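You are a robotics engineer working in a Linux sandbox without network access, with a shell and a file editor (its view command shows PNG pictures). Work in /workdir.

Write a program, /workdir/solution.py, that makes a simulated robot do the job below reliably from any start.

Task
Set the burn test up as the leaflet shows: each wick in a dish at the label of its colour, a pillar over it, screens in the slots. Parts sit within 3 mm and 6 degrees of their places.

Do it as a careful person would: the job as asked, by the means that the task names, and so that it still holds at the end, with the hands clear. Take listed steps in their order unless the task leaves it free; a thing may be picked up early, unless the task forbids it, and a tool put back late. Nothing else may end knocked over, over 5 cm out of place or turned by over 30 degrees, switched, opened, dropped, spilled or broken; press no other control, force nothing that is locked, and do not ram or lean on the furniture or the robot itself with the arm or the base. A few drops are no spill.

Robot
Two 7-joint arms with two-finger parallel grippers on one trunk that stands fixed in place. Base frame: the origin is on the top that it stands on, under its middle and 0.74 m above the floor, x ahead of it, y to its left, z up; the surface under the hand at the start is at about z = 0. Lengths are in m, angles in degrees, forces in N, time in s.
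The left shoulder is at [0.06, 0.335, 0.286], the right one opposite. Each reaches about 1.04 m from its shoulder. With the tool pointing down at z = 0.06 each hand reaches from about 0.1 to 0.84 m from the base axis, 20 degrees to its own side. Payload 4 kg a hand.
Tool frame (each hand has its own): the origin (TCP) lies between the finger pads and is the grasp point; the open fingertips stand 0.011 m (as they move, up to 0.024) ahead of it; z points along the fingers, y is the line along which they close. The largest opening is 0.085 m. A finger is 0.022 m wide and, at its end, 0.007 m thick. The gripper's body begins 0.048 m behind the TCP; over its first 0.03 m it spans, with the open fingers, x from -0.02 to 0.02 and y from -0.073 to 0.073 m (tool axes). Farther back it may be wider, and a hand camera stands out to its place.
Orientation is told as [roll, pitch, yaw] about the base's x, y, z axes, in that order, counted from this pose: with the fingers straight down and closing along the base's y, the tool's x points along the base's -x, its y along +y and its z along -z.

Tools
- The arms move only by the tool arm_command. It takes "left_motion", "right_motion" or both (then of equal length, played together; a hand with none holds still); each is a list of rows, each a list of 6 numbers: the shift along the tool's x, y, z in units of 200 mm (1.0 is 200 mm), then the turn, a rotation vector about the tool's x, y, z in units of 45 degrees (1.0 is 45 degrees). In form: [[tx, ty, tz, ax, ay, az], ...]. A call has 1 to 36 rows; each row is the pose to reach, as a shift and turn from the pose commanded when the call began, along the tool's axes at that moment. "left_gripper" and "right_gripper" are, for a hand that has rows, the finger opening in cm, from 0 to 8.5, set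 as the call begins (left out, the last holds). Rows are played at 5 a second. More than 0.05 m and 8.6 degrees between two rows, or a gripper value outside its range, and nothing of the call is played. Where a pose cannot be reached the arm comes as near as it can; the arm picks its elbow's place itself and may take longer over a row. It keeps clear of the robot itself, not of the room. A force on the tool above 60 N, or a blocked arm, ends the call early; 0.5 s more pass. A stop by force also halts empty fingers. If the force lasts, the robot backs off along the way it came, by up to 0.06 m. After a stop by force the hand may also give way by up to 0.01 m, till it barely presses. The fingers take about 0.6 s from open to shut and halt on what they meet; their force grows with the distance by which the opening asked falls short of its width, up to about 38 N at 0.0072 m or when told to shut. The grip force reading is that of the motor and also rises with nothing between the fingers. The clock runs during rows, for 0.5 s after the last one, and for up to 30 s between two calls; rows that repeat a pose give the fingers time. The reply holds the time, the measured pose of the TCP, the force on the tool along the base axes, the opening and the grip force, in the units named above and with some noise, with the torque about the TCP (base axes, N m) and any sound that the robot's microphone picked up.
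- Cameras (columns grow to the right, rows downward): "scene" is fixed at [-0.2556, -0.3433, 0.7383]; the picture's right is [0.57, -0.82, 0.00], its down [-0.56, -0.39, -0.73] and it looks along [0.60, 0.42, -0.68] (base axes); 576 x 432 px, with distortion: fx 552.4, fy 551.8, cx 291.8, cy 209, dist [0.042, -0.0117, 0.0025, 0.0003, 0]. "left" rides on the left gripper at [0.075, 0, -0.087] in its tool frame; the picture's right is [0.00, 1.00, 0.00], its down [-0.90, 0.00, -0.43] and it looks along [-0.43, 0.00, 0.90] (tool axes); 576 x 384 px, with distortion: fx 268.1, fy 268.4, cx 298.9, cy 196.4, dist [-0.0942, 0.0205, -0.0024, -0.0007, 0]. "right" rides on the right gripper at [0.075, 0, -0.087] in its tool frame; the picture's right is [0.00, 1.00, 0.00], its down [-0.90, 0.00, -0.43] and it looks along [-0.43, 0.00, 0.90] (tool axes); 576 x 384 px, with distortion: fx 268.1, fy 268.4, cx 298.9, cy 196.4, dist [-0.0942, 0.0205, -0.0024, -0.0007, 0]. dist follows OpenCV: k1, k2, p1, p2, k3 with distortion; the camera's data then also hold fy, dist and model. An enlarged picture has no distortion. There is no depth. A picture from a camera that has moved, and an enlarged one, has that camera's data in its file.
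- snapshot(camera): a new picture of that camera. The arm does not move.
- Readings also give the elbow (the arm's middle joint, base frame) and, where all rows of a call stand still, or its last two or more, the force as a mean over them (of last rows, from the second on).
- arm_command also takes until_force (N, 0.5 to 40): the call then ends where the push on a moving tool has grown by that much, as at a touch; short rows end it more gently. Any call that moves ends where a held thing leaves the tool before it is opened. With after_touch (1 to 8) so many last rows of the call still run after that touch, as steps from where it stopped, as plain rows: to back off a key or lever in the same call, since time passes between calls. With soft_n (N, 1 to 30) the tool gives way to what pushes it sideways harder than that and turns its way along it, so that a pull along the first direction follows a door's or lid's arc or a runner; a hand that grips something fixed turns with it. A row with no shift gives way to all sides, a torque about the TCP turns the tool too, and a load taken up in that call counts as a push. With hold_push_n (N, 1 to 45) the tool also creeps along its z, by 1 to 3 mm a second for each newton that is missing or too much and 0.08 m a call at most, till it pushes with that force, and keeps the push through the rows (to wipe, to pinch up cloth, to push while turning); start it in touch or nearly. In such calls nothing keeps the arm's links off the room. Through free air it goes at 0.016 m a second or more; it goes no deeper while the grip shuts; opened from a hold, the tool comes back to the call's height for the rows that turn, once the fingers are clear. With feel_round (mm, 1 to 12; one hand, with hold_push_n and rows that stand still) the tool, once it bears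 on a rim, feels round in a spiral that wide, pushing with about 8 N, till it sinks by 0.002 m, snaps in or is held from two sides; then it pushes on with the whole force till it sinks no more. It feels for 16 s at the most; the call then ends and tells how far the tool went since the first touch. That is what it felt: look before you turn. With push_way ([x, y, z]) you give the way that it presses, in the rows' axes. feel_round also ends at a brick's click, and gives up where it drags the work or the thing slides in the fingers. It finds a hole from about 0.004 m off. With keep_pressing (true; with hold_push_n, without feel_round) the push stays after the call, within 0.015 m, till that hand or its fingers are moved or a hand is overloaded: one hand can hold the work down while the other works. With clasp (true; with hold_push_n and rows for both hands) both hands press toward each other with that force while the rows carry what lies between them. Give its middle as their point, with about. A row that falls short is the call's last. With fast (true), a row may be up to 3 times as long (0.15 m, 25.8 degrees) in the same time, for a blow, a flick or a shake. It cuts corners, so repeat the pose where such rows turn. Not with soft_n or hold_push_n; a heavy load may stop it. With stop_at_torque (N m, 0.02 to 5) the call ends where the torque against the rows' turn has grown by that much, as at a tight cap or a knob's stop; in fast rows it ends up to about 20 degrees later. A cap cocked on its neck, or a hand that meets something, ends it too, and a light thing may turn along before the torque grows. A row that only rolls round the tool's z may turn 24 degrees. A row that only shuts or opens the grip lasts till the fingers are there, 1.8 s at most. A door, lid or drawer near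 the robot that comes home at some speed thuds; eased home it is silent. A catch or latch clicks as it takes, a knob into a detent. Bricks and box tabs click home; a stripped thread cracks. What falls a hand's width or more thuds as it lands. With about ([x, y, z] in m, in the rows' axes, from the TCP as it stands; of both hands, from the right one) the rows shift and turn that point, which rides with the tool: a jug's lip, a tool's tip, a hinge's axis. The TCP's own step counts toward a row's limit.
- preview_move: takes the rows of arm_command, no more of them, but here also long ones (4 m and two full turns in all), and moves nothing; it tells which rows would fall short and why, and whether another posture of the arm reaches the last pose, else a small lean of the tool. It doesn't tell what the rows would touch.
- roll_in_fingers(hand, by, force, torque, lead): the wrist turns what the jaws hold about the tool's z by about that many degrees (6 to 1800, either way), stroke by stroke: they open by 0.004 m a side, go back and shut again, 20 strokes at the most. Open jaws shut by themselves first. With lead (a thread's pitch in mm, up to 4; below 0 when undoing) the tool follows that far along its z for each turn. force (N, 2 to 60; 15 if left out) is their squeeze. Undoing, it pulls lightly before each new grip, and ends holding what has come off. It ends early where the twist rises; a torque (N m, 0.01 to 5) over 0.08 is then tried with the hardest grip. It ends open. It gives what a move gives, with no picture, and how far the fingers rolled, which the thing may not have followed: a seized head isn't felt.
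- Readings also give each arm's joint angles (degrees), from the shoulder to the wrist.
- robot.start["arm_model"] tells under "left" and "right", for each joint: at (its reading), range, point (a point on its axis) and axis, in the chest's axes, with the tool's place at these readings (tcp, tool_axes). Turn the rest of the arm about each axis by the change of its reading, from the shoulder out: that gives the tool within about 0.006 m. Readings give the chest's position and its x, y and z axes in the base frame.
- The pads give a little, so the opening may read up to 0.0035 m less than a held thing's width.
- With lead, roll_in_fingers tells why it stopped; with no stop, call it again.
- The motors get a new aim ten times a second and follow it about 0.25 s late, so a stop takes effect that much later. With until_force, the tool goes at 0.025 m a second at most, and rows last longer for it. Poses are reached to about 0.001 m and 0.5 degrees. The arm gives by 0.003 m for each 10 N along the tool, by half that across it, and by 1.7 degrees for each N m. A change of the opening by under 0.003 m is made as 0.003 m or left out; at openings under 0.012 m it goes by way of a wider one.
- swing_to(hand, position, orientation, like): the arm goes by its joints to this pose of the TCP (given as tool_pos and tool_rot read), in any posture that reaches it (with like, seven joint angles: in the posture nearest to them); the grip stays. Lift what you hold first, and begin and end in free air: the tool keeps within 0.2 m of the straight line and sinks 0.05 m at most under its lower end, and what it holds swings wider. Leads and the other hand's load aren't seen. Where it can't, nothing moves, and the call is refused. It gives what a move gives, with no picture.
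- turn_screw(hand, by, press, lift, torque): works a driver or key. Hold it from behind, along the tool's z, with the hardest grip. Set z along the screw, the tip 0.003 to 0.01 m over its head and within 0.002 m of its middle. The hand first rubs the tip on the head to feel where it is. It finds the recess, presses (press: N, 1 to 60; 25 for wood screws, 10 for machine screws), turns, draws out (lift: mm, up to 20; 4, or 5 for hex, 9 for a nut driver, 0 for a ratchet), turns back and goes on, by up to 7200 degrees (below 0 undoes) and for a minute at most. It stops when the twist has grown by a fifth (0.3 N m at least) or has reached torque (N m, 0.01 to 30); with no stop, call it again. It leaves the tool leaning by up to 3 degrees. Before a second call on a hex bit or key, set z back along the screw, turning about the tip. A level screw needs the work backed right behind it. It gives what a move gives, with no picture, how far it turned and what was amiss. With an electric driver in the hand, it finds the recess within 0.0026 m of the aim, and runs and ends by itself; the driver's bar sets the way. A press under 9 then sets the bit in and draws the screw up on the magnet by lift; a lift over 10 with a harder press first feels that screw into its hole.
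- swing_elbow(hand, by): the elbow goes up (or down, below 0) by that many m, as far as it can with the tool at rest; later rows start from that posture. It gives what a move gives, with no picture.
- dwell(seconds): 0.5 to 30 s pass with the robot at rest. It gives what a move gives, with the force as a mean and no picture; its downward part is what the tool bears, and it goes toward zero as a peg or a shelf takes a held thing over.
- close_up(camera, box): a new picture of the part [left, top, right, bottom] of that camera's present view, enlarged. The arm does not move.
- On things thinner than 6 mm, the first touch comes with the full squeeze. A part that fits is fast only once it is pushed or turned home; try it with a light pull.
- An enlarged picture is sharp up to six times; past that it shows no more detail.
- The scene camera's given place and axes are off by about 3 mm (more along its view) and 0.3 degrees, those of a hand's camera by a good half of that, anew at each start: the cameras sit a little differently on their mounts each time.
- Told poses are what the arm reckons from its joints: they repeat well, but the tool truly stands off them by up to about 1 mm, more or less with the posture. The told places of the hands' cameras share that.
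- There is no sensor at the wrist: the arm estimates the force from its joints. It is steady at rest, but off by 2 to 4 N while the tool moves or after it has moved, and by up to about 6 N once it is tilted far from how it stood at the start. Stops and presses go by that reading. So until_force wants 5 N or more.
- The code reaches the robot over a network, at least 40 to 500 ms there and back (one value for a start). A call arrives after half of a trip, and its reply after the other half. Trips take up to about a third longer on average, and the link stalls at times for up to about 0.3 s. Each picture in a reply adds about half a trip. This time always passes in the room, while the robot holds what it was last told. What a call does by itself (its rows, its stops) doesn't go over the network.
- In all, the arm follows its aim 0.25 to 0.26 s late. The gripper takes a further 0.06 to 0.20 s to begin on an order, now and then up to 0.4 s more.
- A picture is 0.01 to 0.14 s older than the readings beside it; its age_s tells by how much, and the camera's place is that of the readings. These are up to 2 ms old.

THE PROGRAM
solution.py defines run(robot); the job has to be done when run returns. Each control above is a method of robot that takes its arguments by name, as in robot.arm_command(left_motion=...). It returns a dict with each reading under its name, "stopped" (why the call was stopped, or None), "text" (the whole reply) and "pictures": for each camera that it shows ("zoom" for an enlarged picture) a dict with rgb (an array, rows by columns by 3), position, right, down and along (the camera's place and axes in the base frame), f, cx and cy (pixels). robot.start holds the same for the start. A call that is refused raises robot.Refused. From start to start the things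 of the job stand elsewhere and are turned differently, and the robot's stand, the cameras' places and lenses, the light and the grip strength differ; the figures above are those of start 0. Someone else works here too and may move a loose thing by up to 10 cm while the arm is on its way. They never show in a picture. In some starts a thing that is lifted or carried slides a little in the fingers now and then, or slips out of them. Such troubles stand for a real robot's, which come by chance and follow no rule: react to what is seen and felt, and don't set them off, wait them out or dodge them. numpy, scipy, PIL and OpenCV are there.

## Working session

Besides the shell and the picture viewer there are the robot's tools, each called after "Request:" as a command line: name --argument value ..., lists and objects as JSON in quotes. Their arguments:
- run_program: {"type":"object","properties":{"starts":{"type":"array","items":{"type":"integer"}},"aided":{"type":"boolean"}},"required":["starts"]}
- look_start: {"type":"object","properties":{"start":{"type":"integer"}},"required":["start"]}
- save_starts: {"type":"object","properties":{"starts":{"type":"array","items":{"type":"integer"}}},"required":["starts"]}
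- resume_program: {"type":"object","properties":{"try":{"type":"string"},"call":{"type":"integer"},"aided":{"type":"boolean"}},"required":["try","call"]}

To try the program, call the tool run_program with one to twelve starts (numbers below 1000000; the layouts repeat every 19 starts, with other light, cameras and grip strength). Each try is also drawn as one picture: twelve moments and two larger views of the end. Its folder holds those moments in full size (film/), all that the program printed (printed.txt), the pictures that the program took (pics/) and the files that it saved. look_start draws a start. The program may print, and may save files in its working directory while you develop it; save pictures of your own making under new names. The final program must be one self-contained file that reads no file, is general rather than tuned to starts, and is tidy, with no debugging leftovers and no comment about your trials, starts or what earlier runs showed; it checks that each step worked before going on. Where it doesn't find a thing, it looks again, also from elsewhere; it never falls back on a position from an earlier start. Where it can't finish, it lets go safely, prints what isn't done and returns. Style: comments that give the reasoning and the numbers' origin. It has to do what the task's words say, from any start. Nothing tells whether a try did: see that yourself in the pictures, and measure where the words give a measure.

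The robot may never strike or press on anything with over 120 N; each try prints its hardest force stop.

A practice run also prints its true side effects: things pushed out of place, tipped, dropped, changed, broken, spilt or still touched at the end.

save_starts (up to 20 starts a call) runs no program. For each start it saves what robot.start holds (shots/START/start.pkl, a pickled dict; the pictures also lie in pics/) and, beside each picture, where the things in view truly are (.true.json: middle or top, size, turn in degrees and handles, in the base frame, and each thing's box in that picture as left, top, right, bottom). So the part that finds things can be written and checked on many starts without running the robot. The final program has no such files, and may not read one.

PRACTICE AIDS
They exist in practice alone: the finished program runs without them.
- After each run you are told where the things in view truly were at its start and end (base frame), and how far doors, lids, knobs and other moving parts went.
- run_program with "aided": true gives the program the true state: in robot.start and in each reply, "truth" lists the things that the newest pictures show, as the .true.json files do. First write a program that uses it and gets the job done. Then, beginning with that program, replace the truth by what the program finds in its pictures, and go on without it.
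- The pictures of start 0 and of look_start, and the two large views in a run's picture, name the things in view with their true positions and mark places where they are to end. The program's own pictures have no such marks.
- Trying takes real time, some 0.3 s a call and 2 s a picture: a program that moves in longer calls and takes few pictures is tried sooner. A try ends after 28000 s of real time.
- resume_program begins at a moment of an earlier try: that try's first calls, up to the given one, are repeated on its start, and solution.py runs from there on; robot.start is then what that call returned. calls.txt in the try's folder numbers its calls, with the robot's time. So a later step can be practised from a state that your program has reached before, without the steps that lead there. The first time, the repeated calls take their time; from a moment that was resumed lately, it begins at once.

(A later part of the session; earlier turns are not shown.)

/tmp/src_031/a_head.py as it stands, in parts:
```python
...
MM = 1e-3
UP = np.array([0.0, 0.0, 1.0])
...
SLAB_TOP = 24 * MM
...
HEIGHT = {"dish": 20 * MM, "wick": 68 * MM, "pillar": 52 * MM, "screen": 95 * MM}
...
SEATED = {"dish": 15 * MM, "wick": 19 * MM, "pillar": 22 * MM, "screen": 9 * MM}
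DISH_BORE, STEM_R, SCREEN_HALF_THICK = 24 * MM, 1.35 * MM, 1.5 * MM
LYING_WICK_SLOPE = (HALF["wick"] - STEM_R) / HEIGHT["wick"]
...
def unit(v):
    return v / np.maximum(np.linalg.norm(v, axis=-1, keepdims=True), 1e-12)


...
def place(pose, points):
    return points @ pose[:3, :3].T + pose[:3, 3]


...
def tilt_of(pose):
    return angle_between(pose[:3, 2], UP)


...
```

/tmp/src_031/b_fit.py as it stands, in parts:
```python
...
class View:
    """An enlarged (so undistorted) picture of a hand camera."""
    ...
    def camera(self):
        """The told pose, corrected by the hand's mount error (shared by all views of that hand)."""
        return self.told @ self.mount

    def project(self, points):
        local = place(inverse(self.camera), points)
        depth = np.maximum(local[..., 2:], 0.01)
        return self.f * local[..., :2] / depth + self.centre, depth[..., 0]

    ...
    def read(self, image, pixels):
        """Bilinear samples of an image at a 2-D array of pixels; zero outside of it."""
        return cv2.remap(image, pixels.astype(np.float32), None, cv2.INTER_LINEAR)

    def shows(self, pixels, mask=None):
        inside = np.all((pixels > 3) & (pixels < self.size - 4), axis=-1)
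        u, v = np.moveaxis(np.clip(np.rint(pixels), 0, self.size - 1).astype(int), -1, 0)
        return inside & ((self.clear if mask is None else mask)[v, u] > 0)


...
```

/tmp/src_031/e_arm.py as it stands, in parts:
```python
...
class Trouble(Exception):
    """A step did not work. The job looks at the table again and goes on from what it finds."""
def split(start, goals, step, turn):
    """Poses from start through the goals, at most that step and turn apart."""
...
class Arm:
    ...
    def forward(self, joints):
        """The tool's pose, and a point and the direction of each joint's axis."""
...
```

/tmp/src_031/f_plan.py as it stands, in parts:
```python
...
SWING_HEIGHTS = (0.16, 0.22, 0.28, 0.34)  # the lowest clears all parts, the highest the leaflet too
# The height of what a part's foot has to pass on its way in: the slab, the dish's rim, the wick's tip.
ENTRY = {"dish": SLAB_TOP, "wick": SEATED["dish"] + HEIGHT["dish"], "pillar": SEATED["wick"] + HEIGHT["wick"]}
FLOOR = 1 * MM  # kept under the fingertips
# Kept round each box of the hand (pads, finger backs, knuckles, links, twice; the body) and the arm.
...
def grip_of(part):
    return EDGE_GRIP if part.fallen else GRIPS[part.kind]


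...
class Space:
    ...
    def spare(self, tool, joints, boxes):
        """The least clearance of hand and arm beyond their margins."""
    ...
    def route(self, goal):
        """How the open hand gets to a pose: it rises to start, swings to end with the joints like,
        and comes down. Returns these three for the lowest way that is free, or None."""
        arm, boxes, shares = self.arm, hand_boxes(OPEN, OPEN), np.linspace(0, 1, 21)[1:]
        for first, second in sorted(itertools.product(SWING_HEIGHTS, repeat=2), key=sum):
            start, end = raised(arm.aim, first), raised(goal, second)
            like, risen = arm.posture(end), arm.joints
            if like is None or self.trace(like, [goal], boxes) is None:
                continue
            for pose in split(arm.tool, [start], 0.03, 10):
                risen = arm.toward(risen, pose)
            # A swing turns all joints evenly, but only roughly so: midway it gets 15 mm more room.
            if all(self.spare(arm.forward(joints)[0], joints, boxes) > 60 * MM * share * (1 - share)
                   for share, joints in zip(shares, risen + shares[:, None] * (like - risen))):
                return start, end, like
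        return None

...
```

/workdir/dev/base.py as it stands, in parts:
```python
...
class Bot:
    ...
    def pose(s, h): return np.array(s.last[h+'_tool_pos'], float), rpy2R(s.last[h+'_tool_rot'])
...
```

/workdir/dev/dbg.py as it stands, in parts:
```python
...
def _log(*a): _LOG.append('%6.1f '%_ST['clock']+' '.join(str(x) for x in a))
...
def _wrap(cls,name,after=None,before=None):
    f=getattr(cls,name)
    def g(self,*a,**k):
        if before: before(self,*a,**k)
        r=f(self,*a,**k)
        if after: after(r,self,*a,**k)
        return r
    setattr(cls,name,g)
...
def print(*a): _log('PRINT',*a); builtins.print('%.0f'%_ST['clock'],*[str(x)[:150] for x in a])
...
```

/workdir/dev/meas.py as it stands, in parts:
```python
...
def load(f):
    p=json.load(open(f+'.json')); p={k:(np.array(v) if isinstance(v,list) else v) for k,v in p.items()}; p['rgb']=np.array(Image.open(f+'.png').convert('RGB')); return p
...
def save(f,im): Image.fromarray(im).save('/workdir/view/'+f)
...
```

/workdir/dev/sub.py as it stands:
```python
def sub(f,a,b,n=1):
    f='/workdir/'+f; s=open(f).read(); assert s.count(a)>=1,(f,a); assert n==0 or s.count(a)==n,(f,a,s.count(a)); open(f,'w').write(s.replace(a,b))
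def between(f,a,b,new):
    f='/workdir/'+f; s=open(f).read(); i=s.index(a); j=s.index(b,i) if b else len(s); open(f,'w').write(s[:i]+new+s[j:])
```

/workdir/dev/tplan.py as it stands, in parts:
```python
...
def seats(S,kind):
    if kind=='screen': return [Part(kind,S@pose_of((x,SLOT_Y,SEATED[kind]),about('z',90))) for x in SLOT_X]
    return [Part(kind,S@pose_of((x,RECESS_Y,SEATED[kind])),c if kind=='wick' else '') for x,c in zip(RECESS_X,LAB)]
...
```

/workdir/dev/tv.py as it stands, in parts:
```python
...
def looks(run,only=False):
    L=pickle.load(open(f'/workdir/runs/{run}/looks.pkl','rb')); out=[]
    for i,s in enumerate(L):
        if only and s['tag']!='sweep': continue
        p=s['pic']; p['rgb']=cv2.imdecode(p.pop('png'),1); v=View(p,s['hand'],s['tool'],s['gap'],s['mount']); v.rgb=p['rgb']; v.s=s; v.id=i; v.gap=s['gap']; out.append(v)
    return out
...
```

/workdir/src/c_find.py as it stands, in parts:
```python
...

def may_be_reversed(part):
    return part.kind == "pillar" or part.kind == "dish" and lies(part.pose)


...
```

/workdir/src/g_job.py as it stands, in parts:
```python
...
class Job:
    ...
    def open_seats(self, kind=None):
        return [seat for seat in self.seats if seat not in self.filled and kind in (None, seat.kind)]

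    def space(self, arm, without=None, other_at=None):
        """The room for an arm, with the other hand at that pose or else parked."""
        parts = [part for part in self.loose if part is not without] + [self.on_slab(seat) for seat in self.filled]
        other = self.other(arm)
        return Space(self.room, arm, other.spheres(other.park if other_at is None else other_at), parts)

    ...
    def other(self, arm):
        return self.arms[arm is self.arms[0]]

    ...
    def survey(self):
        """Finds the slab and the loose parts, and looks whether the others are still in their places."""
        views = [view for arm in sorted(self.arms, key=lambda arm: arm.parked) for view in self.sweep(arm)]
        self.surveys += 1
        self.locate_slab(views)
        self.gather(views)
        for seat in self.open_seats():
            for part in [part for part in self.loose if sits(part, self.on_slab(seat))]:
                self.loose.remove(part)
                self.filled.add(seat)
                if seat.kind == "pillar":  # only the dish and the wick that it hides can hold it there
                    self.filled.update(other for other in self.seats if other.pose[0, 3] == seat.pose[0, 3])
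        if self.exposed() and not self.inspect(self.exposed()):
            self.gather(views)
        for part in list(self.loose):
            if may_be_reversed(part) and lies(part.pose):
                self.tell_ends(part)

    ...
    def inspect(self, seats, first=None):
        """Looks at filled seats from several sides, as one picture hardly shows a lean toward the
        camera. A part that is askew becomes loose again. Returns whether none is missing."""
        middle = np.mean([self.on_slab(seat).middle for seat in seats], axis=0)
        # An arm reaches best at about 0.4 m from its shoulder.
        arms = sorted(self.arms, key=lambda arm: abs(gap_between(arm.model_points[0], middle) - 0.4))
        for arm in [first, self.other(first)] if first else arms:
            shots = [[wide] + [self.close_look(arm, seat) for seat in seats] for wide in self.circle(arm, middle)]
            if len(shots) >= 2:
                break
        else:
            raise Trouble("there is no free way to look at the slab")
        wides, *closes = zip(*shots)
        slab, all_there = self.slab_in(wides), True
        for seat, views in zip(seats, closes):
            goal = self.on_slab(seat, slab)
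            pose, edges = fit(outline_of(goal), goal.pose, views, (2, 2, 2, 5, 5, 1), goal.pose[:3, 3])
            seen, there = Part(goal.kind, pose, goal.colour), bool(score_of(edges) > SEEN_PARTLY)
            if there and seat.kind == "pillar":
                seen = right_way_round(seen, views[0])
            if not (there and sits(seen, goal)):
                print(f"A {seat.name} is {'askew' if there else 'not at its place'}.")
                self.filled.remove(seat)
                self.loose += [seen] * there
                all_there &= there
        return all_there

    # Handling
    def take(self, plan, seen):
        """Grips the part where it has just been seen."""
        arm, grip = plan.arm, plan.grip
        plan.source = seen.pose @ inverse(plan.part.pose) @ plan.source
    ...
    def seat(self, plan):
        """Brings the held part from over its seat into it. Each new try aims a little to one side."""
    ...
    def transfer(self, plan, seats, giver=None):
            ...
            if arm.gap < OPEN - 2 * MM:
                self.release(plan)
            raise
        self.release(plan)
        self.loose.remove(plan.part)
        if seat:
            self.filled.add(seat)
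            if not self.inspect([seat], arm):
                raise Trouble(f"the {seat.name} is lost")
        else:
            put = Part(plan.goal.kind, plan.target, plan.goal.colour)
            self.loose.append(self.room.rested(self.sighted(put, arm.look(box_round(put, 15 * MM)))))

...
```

```bash
cd /workdir; python3 - <<'E'
import glob,re,collections
st=collections.defaultdict(list)
for f in sorted(glob.glob('runs/0*/log.txt')):
    if int(f.split('/')[1][:3])<15: continue
    lean=None
    for l in open(f):
        m=re.search(r'PLAN (.*?) (left|right) lean (-?\d+) tilt (\d+)',l)
        if m: lean=(m[1].split()[-1],int(m[3]),int(m[4])>45)
        m=re.search(r'fit v(\d+) pillar (\S+) moved \[(.*?)\] (\S+)deg.*HELD',l)
        if m and lean: st[lean].append((float(m[4]),f.split('/')[1],m[1],m[3]))
for k in sorted(st):
    v=st[k]; print(k,len(v),[x for x in v if x[0]>2.5])
E
sed -n 1,60p src/d_room.py; grep -n "def outline_of" -B60 -A30 src/b_fit.py
```

```text
('pillar', -50, True) 2 []
('pillar', -20, False) 16 [(7.0, '031_start94', '99', '-3.7 -1.7 -4.2')]
('pillar', 0, False) 221 [(2.8, '027_start62', '73', '-0.2  0.2 -5.7')]
('pillar', 10, False) 60 []
('pillar', 20, False) 8 []
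('pillar', 30, False) 2 []
('pillar', 40, True) 8 []
('pillar', 50, True) 6 []
('pillar', 60, True) 32 [(2.6, '031_start91', '74', '-1.1  0.7 -0.5')]


# ---------------------------------------------------------------------------------------------
# What the arms have to keep off
# ---------------------------------------------------------------------------------------------
BOARD_HALF, RACK_HALF, RACK_TOP = np.array([120, 80]) * MM, np.array([47, 11]) * MM, 27 * MM
WOOD = np.array([0.24, 0.19])  # log R/G and log G/B of the boards, against the table
# The leaflet is a wedge whose face leans back by 0.53 of its height. A wall may be right behind it.
LEAFLET_HALF, LEAFLET_TOP, LEAFLET_DEPTH, LEAFLET_LEAN = 0.21, 0.265, 0.19, 0.53
FAR_LIMIT, LEFT_LIMIT, RIGHT_LIMIT = 0.6, 0.7, -0.43  # the survey shows no more of the table than this
LINK_R = 50 * MM


def as_spheres(points, radius):
    """Rows of [x, y, z, radius]."""
    return np.pad(points.reshape(-1, 3), ((0, 0), (0, 1)), constant_values=radius)


def least_gap(points, spheres):
    return (cdist(points, spheres[:, :3]) - spheres[:, 3]).min()


def chain(points, radius, pitch):
    """Spheres along the lines that join the points."""
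    runs = [np.linspace(a, b, int(gap_between(a, b) / pitch) + 2) for a, b in itertools.pairwise(np.array(points))]
    return as_spheres(np.vstack(runs), radius)


# The robot's middle post (foot, bracket, pole), as the hand cameras show it.
POST = np.vstack([chain([(0, 0, 0), (0, 0, 0.04)], 0.055, 0.02),
                  chain([(-0.1, 0, 0.097), (0.06, 0, 0.097)], 0.035, 0.02),
                  chain([(0, 0, 0.11), (-0.155, 0, 0.75)], 0.025, 0.025)])


def hull(kind):
    """Points all over a part, closer to one another than a finger is wide."""
    half, top = HALF[kind], HEIGHT[kind]
    if kind == "screen":
        return np.vstack([line((-half, 0, z), (half, 0, z), 16) for z in np.linspace(0, top, 8)])[:, :3]
    if kind == "wick":
        return np.vstack([ring(half, 0, 12)[:, :3], np.linspace(0, top, 15)[:, None] * UP])
    return np.vstack([ring(half, z, 24) for z in np.linspace(0, top, 4)])[:, :3]


HULLS = {kind: hull(kind) for kind in HALF}


def spheres_of(part):
    return as_spheres(place(part.pose, HULLS[part.kind]), STEM_R)


def footprint(pose, half):
    """The cells of the plan under a rectangle."""
    cells = place(inverse(pose), cell_point(*np.indices(PLAN_SHAPE), 0))
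    return np.all(np.abs(cells[..., :2]) < half, axis=-1)


def grown(mask, distance):
    """A mask widened by a distance; a negative one narrows it."""
    if distance < 0:
99-    radius, top = HALF["pillar"], HEIGHT["pillar"]
100-    foot, shoulder = ring(radius, 0, 40), ring(radius, top - MM, 40)
101-    samples = [flanks(radius, 3 * MM, top - 3 * MM, eye, 16)] if np.hypot(*eye[:2]) > 2 * radius else []
102-    samples += [foot, ring(8 * MM, 0, 16)] if eye[2] < 0 else [facing(foot, eye)]
103-    if eye[2] > top:
104-        samples += [facing(shoulder, -eye), facing(ring(radius - MM, top, 40), eye), ring(1.9 * MM, top, 12)]
105-    else:
106-        samples += [facing(shoulder, eye)]
107-    return np.vstack(samples)
108-
109-
110-def wick_outline(eye, colour):
111-    """The tab, the coloured stem above its 6.5 mm collar, and the stem's two ends."""
112-    hue, top, collar = STEM_HUES[colour], HEIGHT["wick"], 6.5 * MM
113-    toward = unit(eye * [1, 1, 0])
114-    side = 0.5 * STEM_R * np.cross(UP, toward)
115-    # Of each round end the picture shows the half that sticks out farthest.
116-    tip = top * UP - STEM_R * toward * (1 if eye[2] > top else -1)
117-    root = collar * UP + STEM_R * toward
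118-    # Seen edge-on, the tab is just a stroke that any straight edge could stand in for.
119-    tab = ring(HALF["wick"], 0.8 * MM, 10 + int(26 * abs(unit(eye)[2])))
120-    return np.vstack([tab, flanks(STEM_R, 9 * MM, top - MM, eye, 24, hue),
121-                      line(tip + side, tip - side, 5, hue), line(root - side, root + side, 3, hue)])
122-
123-
124-def screen_outline(eye):
125-    """The faces mirror their surroundings, but the top edge shines. Of the upright edges those
126-    count that belong to a face which is turned to the eye. Seen edge-on, as in the fingers, only
127-    the three corners in sight tell where it is in its plane, so they get many samples."""
128-    half, top = np.array([HALF["screen"], SCREEN_HALF_THICK]), HEIGHT["screen"]
129-    if abs(eye[1]) < 10 * MM < abs(eye[0]) - half[0]:
130-        x, y = np.sign(eye[0]) * half
131-        samples = [line((x, -0.6 * y, 0), (x, 0.6 * y, 0), 10, WHITE)]
132-        samples += [line((end, -0.6 * y, top), (end, 0.6 * y, top), 10) for end in (x, -x)]
133-        for side in (y, -y):
134-            samples += [line((x, side, 0), (x, side, top), 16), line((x, side, top), (-x, side, top), 16)]
135-        return np.vstack(samples)
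136-    samples = [rectangle(0, 0, half, top, 3 * MM, WHITE)]
137-    for corner in corners_2d(half):
138-        if np.any(np.sign(corner) * eye[:2] > half):
139-            samples.append(line([*corner, 20 * MM], [*corner, top - 3 * MM], 10))
140-    return np.vstack(samples)
141-
142-
143-def face_outline(eye):
144-    """The face of a screen that is turned to the eye."""
145-    y = np.sign(eye[1]) * SCREEN_HALF_THICK
146-    ends = [(x, y, z + HEIGHT["screen"] / 2) for x, z in corners_2d([HALF["screen"], HEIGHT["screen"] / 2])]
147-    return np.vstack([line(a, b, 24) for a, b in zip(ends, ends[1:] + ends[:1])])
148-
149-
150-def slab_outline(labels):
151-    samples = [rectangle(0, 0, SLAB_HALF, SLAB_TOP, 10 * MM)]
152-    samples += [rectangle(x, SLOT_Y, SLOT_HALF, SLAB_TOP, 5 * MM) for x in SLOT_X]
153-    samples += [rectangle(x, LABEL_Y, LABEL_HALF, SLAB_TOP, 3 * MM, HUES[colour])
154-                for x, colour in zip(RECESS_X, labels)]
155-    samples = np.vstack(samples)
156-    return lambda eye: samples
157-
158-
159:def outline_of(part):
160-    if part.kind == "wick":
161-        return lambda eye: wick_outline(eye, part.colour)
162-    if part.fallen:
163-        return face_outline
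164-    return {"dish": dish_outline, "pillar": pillar_outline, "screen": screen_outline}[part.kind]
165-
166-
167-BLOOM = 1.1  # leaves the labels and slots their true size in the pictures
168-RANDOM = np.random.default_rng(0)
169-PEAKS = 5  # edges kept for each sample
170-FAINT_EDGE = 0.03  # change of log colour per pixel that counts half; the grain gives about 0.01
171-
172-
173-@dataclass
174-class Edges:
175-    """What the pictures show across each visible sample of an outline. Offsets are in m at the
176-    sample's depth; a small motion of the sample changes them by its part along the normal."""
177-    points: np.ndarray
178-    normals: np.ndarray
179-    offsets: np.ndarray
180-    weights: np.ndarray
181-    blur: np.ndarray
182-    tinted: np.ndarray
183-
184-    @staticmethod
185-    def join(many):
186-        return Edges(*map(np.concatenate, zip(*(vars(edges).values() for edges in many))))
187-
188-    def slopes(self, pivot):
189-        """How the offsets depend on a twist about the pivot."""
```

```bash
cd /workdir; cat > /tmp/tips.py <<'E'
exec(open('/workdir/dev/tv.py').read())
out=[]
for d in sorted(glob.glob('/workdir/runs/*/looks.pkl')):
    run=d.split('/')[-2]
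    try: L=pickle.load(open(d,'rb'))
    except Exception as e: continue
    for i,s in enumerate(L):
        fs=[f for f in s.get('fits',[]) if f[0]=='pillar' and f[4] is not None]
        if s['tag']=='sweep' or not fs: continue
        P=fs[-1][3]; p=dict(s['pic'])
        if 'png' not in p or tilt_of(P)>10: continue
        p['rgb']=cv2.imdecode(p.pop('png'),1); v=View(p,s['hand'],s['tool'],s['gap'],s['mount'])
        tip=place(P,np.array([0,0,60])*MM); r=v.camera[:3,0]; dn=v.camera[:3,1]
        g=np.linspace(-12,12,49)*MM; X,Y=np.meshgrid(g,g); pts=tip+X[...,None]*r+Y[...,None]*dn
        px=v.project(pts)[0]
        if not v.shows(px[12:37,12:37]).all(): continue
        out.append(dict(run=run,i=i,tag=s['tag'],z=P[2,3],log=v.read(v.log,px),rgb=v.read(p['rgb'],px)))
pickle.dump(out,open('/tmp/tips.pkl','wb')); print(len(out),sum(o['tag']=='check' for o in out))
import random; random.seed(1)
A=random.sample([o for o in out if o['tag']=='check'],72)+random.sample([o for o in out if o['tag']!='check'],24)
ims=[cv2.resize(np.ascontiguousarray(o['rgb']).astype(np.uint8),(120,120)) for o in A]
save('a.png',np.vstack([np.hstack(ims[i:i+12]) for i in range(0,96,12)]))
E
python3 /tmp/tips.py; sed -n 1,60p src/b_fit.py
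```

```text
2144 1764


# ---------------------------------------------------------------------------------------------
# Pictures, and outlines fitted to them
# ---------------------------------------------------------------------------------------------
def camera_of(picture):
    return pose_of(picture["position"], with_axes([picture[key] for key in ("right", "down", "along")]))


class View:
    """An enlarged (so undistorted) picture of a hand camera."""

    def __init__(self, picture, hand, tool, gap, mount):
        self.hand, self.tool, self.mount = hand, tool, mount
        self.f, self.centre = picture["f"], np.array([picture["cx"], picture["cy"]])
        self.told = camera_of(picture)
        # The offset of 15 grey levels keeps the grain of dark areas from growing in the logarithm.
        self.log = cv2.GaussianBlur(np.log(picture["rgb"].astype(np.float32) + 15), (0, 0), 0.8)
        self.size = np.array(self.log.shape[1::-1])
        self.clear = np.ones(self.log.shape[:2], np.uint8)
        for low, high in finger_boxes(gap, gap)[[0, 1, 2, 4, 5, 6]]:
            self.cover(self.clear, place(tool, corners(low - 0.5 * MM, high + 0.5 * MM)))

    @property
    def camera(self):
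        """The told pose, corrected by the hand's mount error (shared by all views of that hand)."""
        return self.told @ self.mount

    def project(self, points):
        local = place(inverse(self.camera), points)
        depth = np.maximum(local[..., 2:], 0.01)
        return self.f * local[..., :2] / depth + self.centre, depth[..., 0]

    def cover(self, mask, points):
        """Blanks the convex hull of these points in a mask."""
        cv2.fillConvexPoly(mask, cv2.convexHull(np.rint(self.project(points)[0]).astype(np.int32)), 0)

    def read(self, image, pixels):
        """Bilinear samples of an image at a 2-D array of pixels; zero outside of it."""
        return cv2.remap(image, pixels.astype(np.float32), None, cv2.INTER_LINEAR)

    def shows(self, pixels, mask=None):
        inside = np.all((pixels > 3) & (pixels < self.size - 4), axis=-1)
        u, v = np.moveaxis(np.clip(np.rint(pixels), 0, self.size - 1).astype(int), -1, 0)
        return inside & ((self.clear if mask is None else mask)[v, u] > 0)


# An outline is an array of samples [point, direction of the edge, hue], made for an eye in the
# thing's frame. With a hue, only a fall of that hue toward the edge's right counts as an edge.
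def line(a, b, count, hue=(0, 0, 0)):
    a, b = np.asarray(a, float), np.asarray(b, float)
    points = a + (np.arange(count)[:, None] + 0.5) / count * (b - a)
    return np.hstack([points, np.tile(np.append(unit(b - a), hue), (count, 1))])


def ring(radius, z, count):
    angle = (np.arange(count) + 0.5) * 2 * np.pi / count
    cos, sin, zero = np.cos(angle), np.sin(angle), np.zeros(count)
    return np.column_stack([radius * cos, radius * sin, zero + z, -sin, cos] + [zero] * 4)
```

View /workdir/view/a.png

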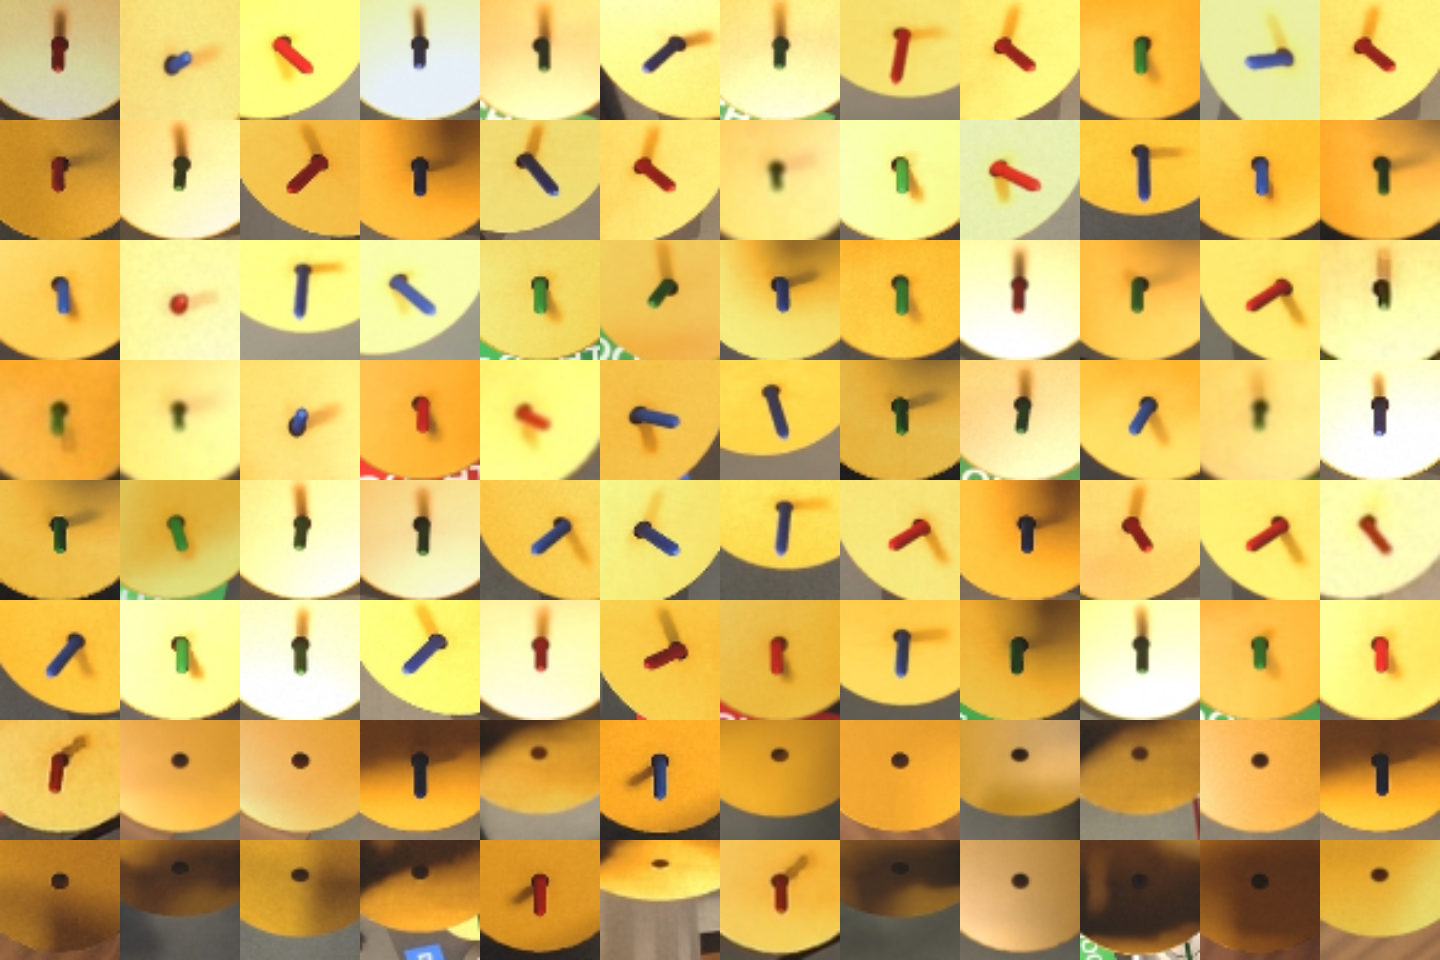

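```bash
cd /workdir; python3 - <<'E'
exec(open('/workdir/dev/sub.py').read())
sub('src/c_find.py','''def may_be_reversed(part):''','''def tip_shows(pillar, views):
    """Whether a wick sticks out of a pillar. 2.5 mm short of its tip, and give or take 1 mm, it is
    darker than the pillar's top to both sides by 0.25 or more in red or green; a bare top gives 0.05."""
    spot, depths = place(pillar.pose, (SEATED["wick"] + HEIGHT["wick"] - SEATED["pillar"] - 2.5 * MM) * UP), []
    for view in views:
        side = unit(np.cross(spot - view.camera[:3, 3], UP))
        pixels = view.project(spot + np.add.outer([-4, 0, 4], [-1, 0, 1])[..., None] * MM * side)[0]
        left, middle, right = view.read(view.log, pixels)[..., :2]
        depths.append(np.max(np.minimum(left, right) - middle))
    return np.median(depths) > 0.12


def may_be_reversed(part):''')
E
cat > /tmp/tips.py <<'E'
exec(open('/workdir/dev/tv.py').read())
def depth(P,view):
    spot=place(P,62.5*MM*UP)
    side = unit(np.cross(spot - view.camera[:3, 3], UP))
    pixels = view.project(spot + np.add.outer([-4, 0, 4], [-1, 0, 1])[..., None] * MM * side)[0]
    left, middle, right = view.read(view.log, pixels)[..., :2]
    return np.max(np.minimum(left, right) - middle), view.shows(pixels).all()
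G={};N=[]
for d in sorted(glob.glob('/workdir/runs/*/looks.pkl')):
    run=d.split('/')[-2]
    try: L=pickle.load(open(d,'rb'))
    except Exception as e: continue
    for i,s in enumerate(L):
        fs=[f for f in s.get('fits',[]) if f[0]=='pillar' and f[4] is not None]
        if s['tag']=='sweep' or not fs: continue
        P=fs[-1][3]; p=dict(s['pic'])
        if 'png' not in p or tilt_of(P)>6: continue
        p['rgb']=cv2.imdecode(p.pop('png'),1); v=View(p,s['hand'],s['tool'],s['gap'],s['mount'])
        dd=depth(P,v)
        if s['tag']=='check': G.setdefault((run,P.tobytes()),[]).append((i,round(float(dd[0]),2),bool(dd[1]),round(P[2,3]*1000,1)))
        elif P[2,3]<0.015: N.append((round(float(dd[0]),2),run,i))
R=sorted((np.median([x[1] for x in v]),k[0],v) for k,v in G.items())
print(len(R))
for r in R[:16]: print(r)
print(np.percentile([x[1] for v in G.values() for x in v],[0,1,2,5,10,50]))
print(len(N),sorted(N)[-10:])
E
python3 /tmp/tips.py
```

```text
630
(np.float64(0.03), '020_start45', [(18, 0.66, True, np.float64(-0.1)), (22, 0.03, True, np.float64(-0.1)), (26, 0.01, True, np.float64(-0.1))])
(np.float64(0.07), '028_start74', [(78, 0.09, True, np.float64(25.0)), (80, 0.04, True, np.float64(25.0)), (82, 0.07, True, np.float64(25.0))])
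(np.float64(0.57), '014_start7', [(72, 0.57, True, np.float64(21.4)), (73, 0.0, False, np.float64(21.4)), (74, 0.8, True, np.float64(21.4))])
(np.float64(0.64), '015_start23', [(113, 0.58, True, np.float64(21.9)), (114, 0.68, True, np.float64(21.9)), (115, 0.64, True, np.float64(21.9))])
(np.float64(0.66), '014_start5', [(120, 0.64, True, np.float64(22.0)), (121, 0.66, True, np.float64(22.0)), (122, 0.85, True, np.float64(22.0))])
(np.float64(0.66), '015_start23', [(136, 0.66, True, np.float64(22.0)), (137, 0.65, True, np.float64(22.0)), (138, 0.85, True, np.float64(22.0))])
(np.float64(0.67), '014_start5', [(105, 0.66, True, np.float64(21.7)), (106, 0.67, True, np.float64(21.7)), (107, 0.92, True, np.float64(21.7))])
(np.float64(0.67), '015_start23', [(143, 0.58, True, np.float64(22.3)), (144, 0.67, True, np.float64(22.3)), (145, 0.75, True, np.float64(22.3))])
(np.float64(0.68), '014_start5', [(75, 0.68, True, np.float64(21.5)), (76, 0.68, True, np.float64(21.5)), (77, 0.93, True, np.float64(21.5))])
(np.float64(0.69), '031_start93', [(79, 0.69, True, np.float64(24.9)), (81, 0.72, True, np.float64(24.9)), (83, 0.25, True, np.float64(24.9))])
(np.float64(0.7), '015_start27', [(78, 0.6, True, np.float64(21.2)), (79, 0.7, True, np.float64(21.2)), (80, 0.77, True, np.float64(21.2))])
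(np.float64(0.72), '015_start22', [(136, 0.57, True, np.float64(21.5)), (137, 0.72, True, np.float64(21.5)), (138, 0.88, True, np.float64(21.5))])
(np.float64(0.74), '014_start5', [(90, 0.74, True, np.float64(21.7)), (91, 0.69, True, np.float64(21.7)), (92, 0.83, True, np.float64(21.7))])
(np.float64(0.74), '015_start29', [(129, 0.6, True, np.float64(21.2)), (130, 0.74, True, np.float64(21.2)), (131, 0.79, True, np.float64(21.2))])
(np.float64(0.78), '015_start25', [(126, 0.67, True, np.float64(22.4)), (127, 0.82, True, np.float64(22.4)), (128, 0.78, True, np.float64(22.4))])
(np.float64(0.82), '015_start28', [(115, 0.81, True, np.float64(21.1)), (116, 0.92, True, np.float64(21.1)), (117, 0.82, True, np.float64(21.1))])
[-4.18   -0.07    0.      0.1245  0.9     1.29  ]
175 [(0.06, '028_start69', 111), (0.06, '028_start74', 83), (0.06, '031_start93', 138), (0.07, '030_start74', 88), (0.07, '031_start74', 113), (0.08, '018_start45', 181), (0.1, '028_start70', 104), (0.19, '017_start34', 82), (0.79, '031_start94', 95), (0.79, '031_start94', 146)]
```

```bash
cd /workdir; python3 - <<'E'
exec(open('/workdir/dev/sub.py').read())
between('src/c_find.py','def tip_shows','def may_be_reversed','''def lacks_wick(pillar, views):
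    """Whether no wick sticks out of a seated pillar. Near its tip, give or take 1 mm, a wick is darker
    than the pillar's top to both sides by 0.55 or more in log red or green; a bare top gives 0.1."""
    spot, depths = place(pillar.pose, (ENTRY["pillar"] - SEATED["pillar"] - 2.5 * MM) * UP), []
    for view in views:
        side = unit(np.cross(spot - view.camera[:3, 3], UP))
        pixels = view.project(spot + np.add.outer([-4, 0, 4], [-1, 0, 1])[..., None] * MM * side)[0]
        left, middle, right = view.read(view.log, pixels)[..., :2]
        if view.shows(pixels).all():
            depths.append(np.max(np.minimum(left, right) - middle))
    return len(depths) >= 2 and np.median(depths) < 0.25


''')
sub('src/f_plan.py','''# The height of what a part's foot has to pass on its way in: the slab, the dish's rim, the wick's tip.
ENTRY = {"dish": SLAB_TOP, "wick": SEATED["dish"] + HEIGHT["dish"], "pillar": SEATED["wick"] + HEIGHT["wick"]}
''','')
sub('src/a_head.py','''DISH_BORE, STEM_R''','''# The height of what a part's foot has to pass on its way in: the slab, the dish's rim, the wick's tip.
ENTRY = {"dish": SLAB_TOP, "wick": SEATED["dish"] + HEIGHT["dish"], "pillar": SEATED["wick"] + HEIGHT["wick"]}
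DISH_BORE, STEM_R''')
sub('src/g_job.py','''                all_there &= there
''','''                all_there &= there
            elif seat.kind == "pillar" and lacks_wick(seen, views):
                print("A pillar has no wick in it.")
                self.filled -= {other for other in self.stack_of(seat) if other.kind != "dish"}
                self.loose.append(seen)
                all_there = False
''')
sub('src/g_job.py','''                    self.filled.update(other for other in self.seats if other.pose[0, 3] == seat.pose[0, 3])
''','''                    self.filled.update(self.stack_of(seat))
''')
sub('src/g_job.py','''  # only the dish and the wick that it hides can hold it there''','''  # it hides its dish and all but the tip of its wick''')
sub('src/g_job.py','''    def space(self, arm''','''    def stack_of(self, seat):
        """The seats of dish, wick and pillar at one label."""
        return [other for other in self.seats if other.pose[0, 3] == seat.pose[0, 3]]

    def space(self, arm''')
sub('src/g_job.py','''raise Trouble(f"the {seat.name} is lost")''','''raise Trouble("a part is missing")''')
sub('src/f_plan.py','''            # A swing turns all joints evenly, but only roughly so: midway it gets 15 mm more room.
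            if all(self.spare(arm.forward(joints)[0], joints, boxes) > 60 * MM * share * (1 - share)
                   for share, joints in zip(shares, risen + shares[:, None] * (like - risen))):
                return start, end, like
''','''            # A swing turns all joints evenly, unless the tool would then sink by over 0.05 m or stray by
            # over 0.2 m. Near or past those limits its way is not known, so both ends have to be high.
            postures = risen + shares[:, None] * (like - risen)
            tools = np.array([arm.forward(joints)[0] for joints in postures])
            straight = np.linspace(start[:3, 3], end[:3, 3], 21)
            lower_end, astray = straight[:, 2].min(), cdist(tools[:, :3, 3], straight).min(axis=1).max()
            if lower_end < SWING_HEIGHTS[-2] - MM and (tools[:, 2, 3].min() < lower_end - 0.04 or astray > 0.18):
                continue
            # The turn is only roughly even: midway it gets 15 mm more room.
            if all(self.spare(tool, joints, boxes) > 60 * MM * share * (1 - share)
                   for tool, joints, share in zip(tools, postures, shares)):
                return start, end, like
''')
sub('src/f_plan.py','''            continue
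        boxes = grip_of(part).boxes
''','''            continue
        # At these leans the camera sees a pillar's foot too close beside its top to tell the rims apart.
        if lean in (-20, -30) and part.kind == "pillar":
            continue
        boxes = grip_of(part).boxes
''')
E
cat dev/tplan.py; cat dev/fill.py; cat dev/mk.sh; (time python3 dev/tplan.py "range(0,19,2)" > /tmp/tp0.txt) 2>&1 | grep real & (time python3 dev/tplan.py "range(1,19,2)" > /tmp/tp1.txt) 2>&1 | grep real; wait; cut -c1-260 /tmp/tp0.txt /tmp/tp1.txt
```

```text
exec(open('dev/tv.py').read())
class FR: pass
def setup(s):
    r=FR(); r.start=pickle.load(open(f'shots/{s}/start.pkl','rb')); A={h:Arm(r,h) for h in HANDS}
    for h,p in (('left',(0.33,0.52,0.36)),('right',(0.36,-0.30,0.36))):
        a=A[h]; a.tool=pose_of(p,about('z',180)@TOOL_DOWN); a.joints=a.posture(a.tool); a.aim=a.tool
    d=survey(s); V,M=mkviews(d); st=pickle.load(open(f'/tmp/state{s}.pkl','rb')); S=st['slab']; parts=[Part(*p) for p in st['parts']]
    R=Room([v for v in V if v.tag=='wide'],S,[a.column() for a in A.values()]); R.furnish(S,parts); parts=[R.rested(p) for p in parts]
    return A,R,S,parts
def seats(S,kind):
    if kind=='screen': return [Part(kind,S@pose_of((x,SLOT_Y,SEATED[kind]),about('z',90))) for x in SLOT_X]
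    return [Part(kind,S@pose_of((x,RECESS_Y,SEATED[kind])),c if kind=='wick' else '') for x,c in zip(RECESS_X,LAB)]
if __name__=='__main__':
  for s in eval(sys.argv[1]):
    A,R,S,parts=setup(s); placed=[]; o=[]; t=time.time()
    def spaces(part): return [Space(R,A[h],A[g].spheres(A[g].park),[p for p in parts+placed if p is not part]) for h,g in (HANDS,HANDS[::-1])]
    for kind in HALF:
        free=seats(S,kind)
        while free:
            mine=[p for p in parts if p.kind==kind]
            pl=next_plan(spaces,mine,free)
            if pl and pl.goal not in free: parts.remove(pl.part); parts.append(pl.goal); o.append('STAGE %s %d c%.1f %s'%(pl.arm.hand,pl.lean,pl.cost,np.r_[pl.goal.middle,pl.goal.pose[:3,2]].round(2))); continue
            if pl is None: o.append('NONE %s %s'%(kind,[(p.middle.round(2).tolist(),round(tilt_of(p.pose))) for p in parts if p.kind==kind])); placed+=free; parts[:]=[p for p in parts if p.kind!=kind]; break
            parts.remove(pl.part); free.remove(pl.goal); placed.append(pl.goal)
            h=place(pl.carry[0]@inverse(pl.grasp),HULLS[kind])[:,2].min()
            if lies(pl.source): o.append(str(pl.arm.posture(pl.source@pl.grasp).round())+str(pl.arm.posture(pl.target@pl.grasp).round()))
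            if lies(pl.source) or pl.cost>2: o.append('%s%s%s %d c%.1f h%d'%(kind[0],'L' if lies(pl.source) else '',pl.arm.hand[0].upper().replace('L','<').replace('R','>'),pl.lean,pl.cost,round(h*1000)))
    print(s,' | '.join(o),'%.0fs'%(time.time()-t),flush=True)

def _fill(r,job,*a):
    if job.surveys==1: job.filled.update(job.seats[:6])
_wrap(Job,'locate_slab',_fill)
MOST_TROUBLES=4
#!/bin/bash
cd /workdir; if [ "$1" = final ]; then cat src/*.py > solution.py; else cat src/*.py dev/dbg.py $1 > solution.py; fi; python3 -c "import ast;ast.parse(open('/workdir/solution.py').read())"
real	2m38.249s
real	3m36.068s
0 [-61.  59. -17.  90. -14.  69. 128.][46. 53.  0. 97.  1. 80.  1.] | wL< 50 c3.5 h60 | [ 18.  44. -22. 126.   8.  44. 125.][ 31.  58.   0. 102. -82.  61. -23.] | pL> 60 c4.4 h105 6s
2 STAGE right -120 c1.0 [ 0.2   0.26  0.01  0.7   0.7  -0.13] | [-53.  67. -49. 128.  27.  46. 118.][ 44.  51.   0. 104. -27.  72. -14.] | wL< 50 c3.4 h60 18s
4 d< 40 c2.3 h45 | [-74.  61. -35.  91.   6.  64. 133.][ 34.  57.   0. 103. -20.  78.  -7.] | wL< 60 c3.5 h130 11s
6 STAGE left -90 c0.8 [ 0.29  0.41  0.02  0.7  -0.7  -0.13] | [ 55.  78.  -0.  37. -52.  66. 103.][ 48.  55.  -0.  93. -74.  51. -42.] | wL> 50 c3.0 h60 12s
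8  7s
10 [-72.  61. -35.  89.   9.  67. 136.][ 57.  57.   0. 102.  37.  76.  14.] | wL< 60 c3.5 h80 | STAGE left -150 c4.5 [ 0.19  0.44  0.02 -0.7   0.7  -0.13] | [-117.   65.  -32.  124.   -2.   48.  128.][ 56.  44.   0. 111.  -1.  65.  -1.] | wL< 40 c4.4 h60 17s
12 STAGE right -130 c1.7 [ 0.14  0.46  0.01 -0.7   0.7  -0.13] | [-142.   67.  -49.  129.   27.   45.  116.][ 18.  50.   0. 107. -52.  62. -23.] | wL< 50 c3.8 h60 19s
14 [  95.   55.    0.   85.   33.   62. -111.][ 62.  57.   0. 103.  16.  79.   6.] | pL< 60 c7.2 h105 8s
16 [  96.   49.    0.   99.   47.   44. -129.][ 54.  58.   0. 101.  14.  80.   6.] | pL< 60 c4.5 h105 7s
18 STAGE left 100 c1.0 [ 0.37  0.04  0.01 -0.7   0.7  -0.13] | [  82.   56.   18.   88.   22.   56. -130.][ 34.  58.   0.  99. -46.  75. -18.] | wL> 60 c3.2 h60 | [ 64.  49.  -0.  91. -37.  39. -36.][-45.  76. -44. 106.  -3.  63. 134.] | pL< -70 c5.9 h105 26s
1 STAGE left -90 c0.6 [ 0.17 -0.19  0.01  0.7   0.7  -0.13] | [ 56.  50.  -0. 104. -68.  40. 138.][-19.  59.   0.  97. -45.  76. -19.] | wL< 60 c5.8 h130 | [ 46.  54. -19.  89. -11.  55. 130.][ 50.  57.  -0. 104.  12.  79.   4.] | pL< 60 c4.2 h105 34s
3 STAGE left -100 c1.2 [ 0.38  0.24  0.01 -0.99  0.   -0.13] | [  78.   59.    0.   77.   52.   49. -115.][73. 70.  0. 63. 47. 90. 38.] | wL> 60 c3.0 h60 15s
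5  11s
7  5s
9  6s
11  6s
13 [-78.  62. -35.  86.   9.  69. 136.][-14.  56.   0. 108. -35.  73. -10.] | wL< 60 c4.4 h60 | STAGE left 120 c1.3 [ 0.13 -0.23  0.01 -0.7  -0.7  -0.13] | STAGE right -130 c2.8 [ 0.17  0.51  0.01  0.    0.99 -0.13] | [-108.   63.  -53.  115.   32.   61.  124.
15 [-68.  66. -33.  72.   7.  78. 137.][ -8.  56.   0. 108. -26.  74.  -8.] | wL< 60 c3.7 h80 | [ 23.  53. -39. 108.   0.  36. 137.][  8.  57.   0. 106.   0.  77.   0.] | pL< 60 c4.6 h105 11s
17 STAGE left 110 c1.4 [ 0.25  0.41  0.03 -0.   -1.    0.  ] | [ 63.  60.  -1.  76. -70.  29.  80.][ 50.  54.   0.  94. -57.  63. -35.] | pL> 50 c3.9 h105 33s
```

```bash
cd /workdir; grep -n "PLAN\|PRINT\|GATHER\|TEXT\|STOPPED\|strays" runs/031_start89/log.txt | cut -c1-260; for s in 76 77 86; do echo == $s; grep -n "PLAN.*wick\|PRINT\|wick.*CHECK" runs/031_start$s/log.txt | cut -c1-150; done
```

```text
10: 107.2 GATHER [('dish', [484.0, 440.0, 16.0], 13), ('dish', [264.0, 425.0, 19.0], 0), ('dish', [349.0, 425.0, 19.0], 0), ('blue wick', [469.0, 534.0, 42.0], 0), ('red wick', [186.0, 501.0, 6.0], 98), ('green wick', [337.0, 591.0, 6.0], 97), ('pillar', [146.
12: 107.2 PLAN dish left lean 0 tilt 13 cost 0.3 [483.6 439.5  15.8] -> [412.  192.7  25. ] 
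39: 195.3 PLAN dish left lean 10 tilt 0 cost 0.5 [349.2 425.   19. ] -> [312.5 203.4  25. ] 
65: 251.4 PLAN dish right lean -20 tilt 0 cost 0.8 [264.3 425.1  19. ] -> [213.1 214.1  25. ] 
92: 309.9 PLAN red wick left lean 120 tilt 98 cost 1.3 [185.9 501.3   5.7] -> [ 126.2 -225.8    7.3] STATION
102: 366.5   STOPPED stopped in row 5 (left hand): the held thing left the tool; the commanded pose is now the measured one
107: 373.2 PRINT Trouble: the left arm was stopped: stopped in row 5 (left hand): the held thing left the tool; the commanded pose is now the measured one
110: 421.9 GATHER [('blue wick', [468.0, 535.0, 40.0], 0), ('red wick', [181.0, 504.0, 6.0], 97), ('green wick', [336.0, 592.0, 2.0], 93), ('pillar', [146.0, -45.0, 26.0], 0), ('pillar', [260.0, -90.0, 35.0], 0), ('pillar', [317.0, -45.0, 35.0], 0), ('screen',
120: 468.8 PLAN red wick left lean 120 tilt 97 cost 1.3 [180.7 504.    5.9] -> [ 126.2 -225.8    7.3] STATION
137: 546.2 PLAN red wick right lean -150 tilt 97 cost 5.0 [ 126.6 -225.     6.1] -> [134.2 507.8   7.3] STATION
156: 612.5 PLAN red wick left lean 50 tilt 98 cost 3.8 [135.5 507.7   5.8] -> [412.  192.7  53. ] 
186: 688.2 PLAN blue wick left lean 20 tilt 0 cost 0.9 [468.5 534.7  40.3] -> [213.1 214.1  53. ] 
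215: 753.4 PRINT Trouble: there is no free way to move a wick
218: 806.2 GATHER [('green wick', [337.0, 591.0, 7.0], 96), ('pillar', [146.0, -46.0, 26.0], 0), ('pillar', [317.0, -46.0, 35.0], 0), ('pillar', [260.0, -91.0, 35.0], 0), ('screen', [383.0, -45.0, 56.0], 2), ('screen', [448.0, -45.0, 56.0], 2)]
230: 852.1 PLAN green wick left lean -90 tilt 96 cost 0.9 [336.7 590.8   6.7] -> [172.  513.7   7. ] STATION
239: 886.8   STOPPED stopped in row 15 (left hand): the held thing left the tool; the commanded pose is now the measured one
244: 893.0 PRINT Trouble: the left arm was stopped: stopped in row 15 (left hand): the held thing left the tool; the commanded pose is now the measured one
247: 941.6 GATHER [('green wick', [189.0, 552.0, 6.0], 98), ('pillar', [146.0, -45.0, 26.0], 0), ('pillar', [318.0, -45.0, 35.0], 0), ('pillar', [260.0, -90.0, 35.0], 0), ('screen', [383.0, -45.0, 56.0], 2), ('screen', [448.0, -45.0, 55.0], 2)]
259: 989.8 PLAN green wick left lean 60 tilt 98 cost 3.6 [188.6 552.    6. ] -> [312.5 203.4  53. ] 
287:1070.6 PLAN pillar left lean 0 tilt 0 cost 0.2 [146.  -45.3  26. ] -> [412.  192.7  48. ] 
292:1078.8 PRINT Trouble: the pillar is not where it was
295:1132.8 GATHER [('pillar', [62.0, -59.0, 26.0], 0), ('pillar', [259.0, -90.0, 35.0], 0), ('pillar', [317.0, -45.0, 35.0], 0), ('screen', [383.0, -45.0, 56.0], 2), ('screen', [448.0, -45.0, 56.0], 2)]
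308:1171.1 PLAN pillar left lean 0 tilt 0 cost 0.1 [259.4 -89.9  35. ] -> [412.  192.7  48. ] 
334:1238.7 PLAN pillar right lean 0 tilt 0 cost 0.1 [317.4 -45.   35. ] -> [312.5 203.4  48. ] 
361:1299.4 PLAN pillar left lean 20 tilt 0 cost 0.9 [ 61.7 -59.   26. ] -> [213.1 214.1  48. ] 
391:1380.9 PLAN screen right lean 0 tilt 2 cost 0.3 [383.  -44.9  55.9] -> [263.2 212.7  56.5] 
421:1445.0 PLAN screen right lean 0 tilt 2 cost 0.3 [448.1 -44.8  55.8] -> [362.7 202.1  56.5] 
463:1557.8 PRINT The burn test is set up.
== 76
96: 259.3 PLAN blue wick left lean 50 tilt 94 cost 3.4 [377.6 494.1   8.4] -> [226.3 167.   53. ] 
124: 327.6   fit v50 blue wick 0.80 moved [-2.   0.2  1.4] 9.1deg  CHECK n3
125: 327.6 PRINT A blue wick is askew.
126: 327.6 PLAN blue wick right lean 0 tilt 9 cost 0.1 [224.4 167.2  54.3] -> [226.3 167.   53. ] 
152: 370.9   fit v59 blue wick 0.80 moved [-0.2 -0.   0.7] 0.1deg  CHECK n3
153: 370.9 PLAN green wick left lean 10 tilt 0 cost 0.6 [282.3 425.3  43.3] -> [326.1 161.7  53. ] 
179: 425.5   fit v68 green wick 0.75 moved [-0.3 -0.5  0.1] 0.5deg  CHECK n3
180: 425.5 PLAN red wick left lean 10 tilt 0 cost 0.5 [257.6 493.9  34. ] -> [426.  156.5  53. ] 
205: 475.4   fit v77 red wick 0.80 moved [ 0.4 -0.9  0.6] 0.4deg  CHECK n3
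374: 864.1 PRINT The burn test is set up.
== 77
55: 208.6 PRINT Trouble: the left arm was stopped: stopped in row 10 (left hand): the held thing left the tool; the commanded pose is now the measured
125: 413.5 PLAN blue wick left lean 100 tilt 97 cost 1.0 [509.3 454.5   6.7] -> [ 150.  -186.3    7. ] STATION
143: 493.2 PLAN blue wick right lean -70 tilt 98 cost 1.5 [ 149.7 -186.4    5.7] -> [185.8 404.2   7.3] STATION
162: 539.5 PLAN blue wick right lean 50 tilt 97 cost 3.0 [184.7 403.2   6.2] -> [429.1 214.2  53. ] 
190: 612.2   fit v74 blue wick 0.89 moved [0.1 0.2 0.1] 0.2deg  CHECK n3
191: 612.2 PLAN green wick left lean 10 tilt 0 cost 0.4 [291.5 511.   43. ] -> [329.3 220.9  53. ] 
217: 672.1   fit v83 green wick 0.80 moved [-2.4  0.2  1.5] 11.4deg  CHECK n3
218: 672.1 PRINT A green wick is askew.
219: 672.1 PLAN green wick right lean 10 tilt 11 cost 0.3 [326.8 221.2  54.5] -> [329.3 220.9  53. ] 
245: 724.8   fit v92 green wick 0.84 moved [-0.6 -1.1  0.6] 0.4deg  CHECK n3
246: 724.8 PLAN red wick left lean 20 tilt 0 cost 0.8 [244.1 553.3  41.6] -> [229.5 227.7  53. ] 
284: 799.0   fit v103 red wick 0.76 moved [ 0.7 -0.5  0. ] 0.5deg  CHECK n3
438:1161.2 PRINT The burn test is set up.
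== 86
92: 283.6 PLAN blue wick left lean 60 tilt 97 cost 3.6 [360.7 549.7   6.2] -> [358.1 225.7  53. ] 
120: 356.5   fit v49 blue wick 0.82 moved [-1.  -1.9  1.4] 12.9deg  CHECK n3
121: 356.5 PRINT A blue wick is askew.
122: 356.5 PLAN red wick left lean 40 tilt 98 cost 4.6 [112.2 482.5   6. ] -> [170.7 155.7  53. ] 
153: 440.9   fit v58 red wick 0.80 moved [-2.4  1.7  0.3] 9.7deg  CHECK n3
154: 440.9 PRINT A red wick is askew.
155: 440.9 PLAN red wick right lean 0 tilt 10 cost 0.1 [168.2 157.3  52.8] -> [170.7 155.7  53. ] 
181: 489.6   fit v67 red wick 0.88 moved [0.1 0.4 0.7] 0.0deg  CHECK n3
182: 489.6 PLAN blue wick right lean 10 tilt 13 cost 0.3 [356.9 223.9  54.1] -> [358.1 225.7  53. ] 
207: 546.3   fit v76 blue wick 0.88 moved [-0.2 -0.5  0.6] 0.1deg  CHECK n3
208: 546.3 PLAN green wick left lean 20 tilt 0 cost 0.8 [198.8 505.7  43. ] -> [264.4 190.7  53. ] 
234: 607.0   fit v85 green wick 0.78 moved [ 0.6 -0.7 -0.1] 0.3deg  CHECK n3
385: 949.6 PRINT The burn test is set up.
```

```bash
cd /workdir; cat > dev/nowick.py <<'E'

def _nowick(job,*a):
    if job.open_seats()[0].kind=='wick' and not _ST.get('faked'):
        _ST['faked']=1; s=job.seats[4]; job.filled.add(s); _log('FAKE',s.name)
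_wrap(Job,'step',None,_nowick)
E
dev/mk.sh dev/nowick.py; cp -r src /tmp/src_032
```

```text
(no output)
```

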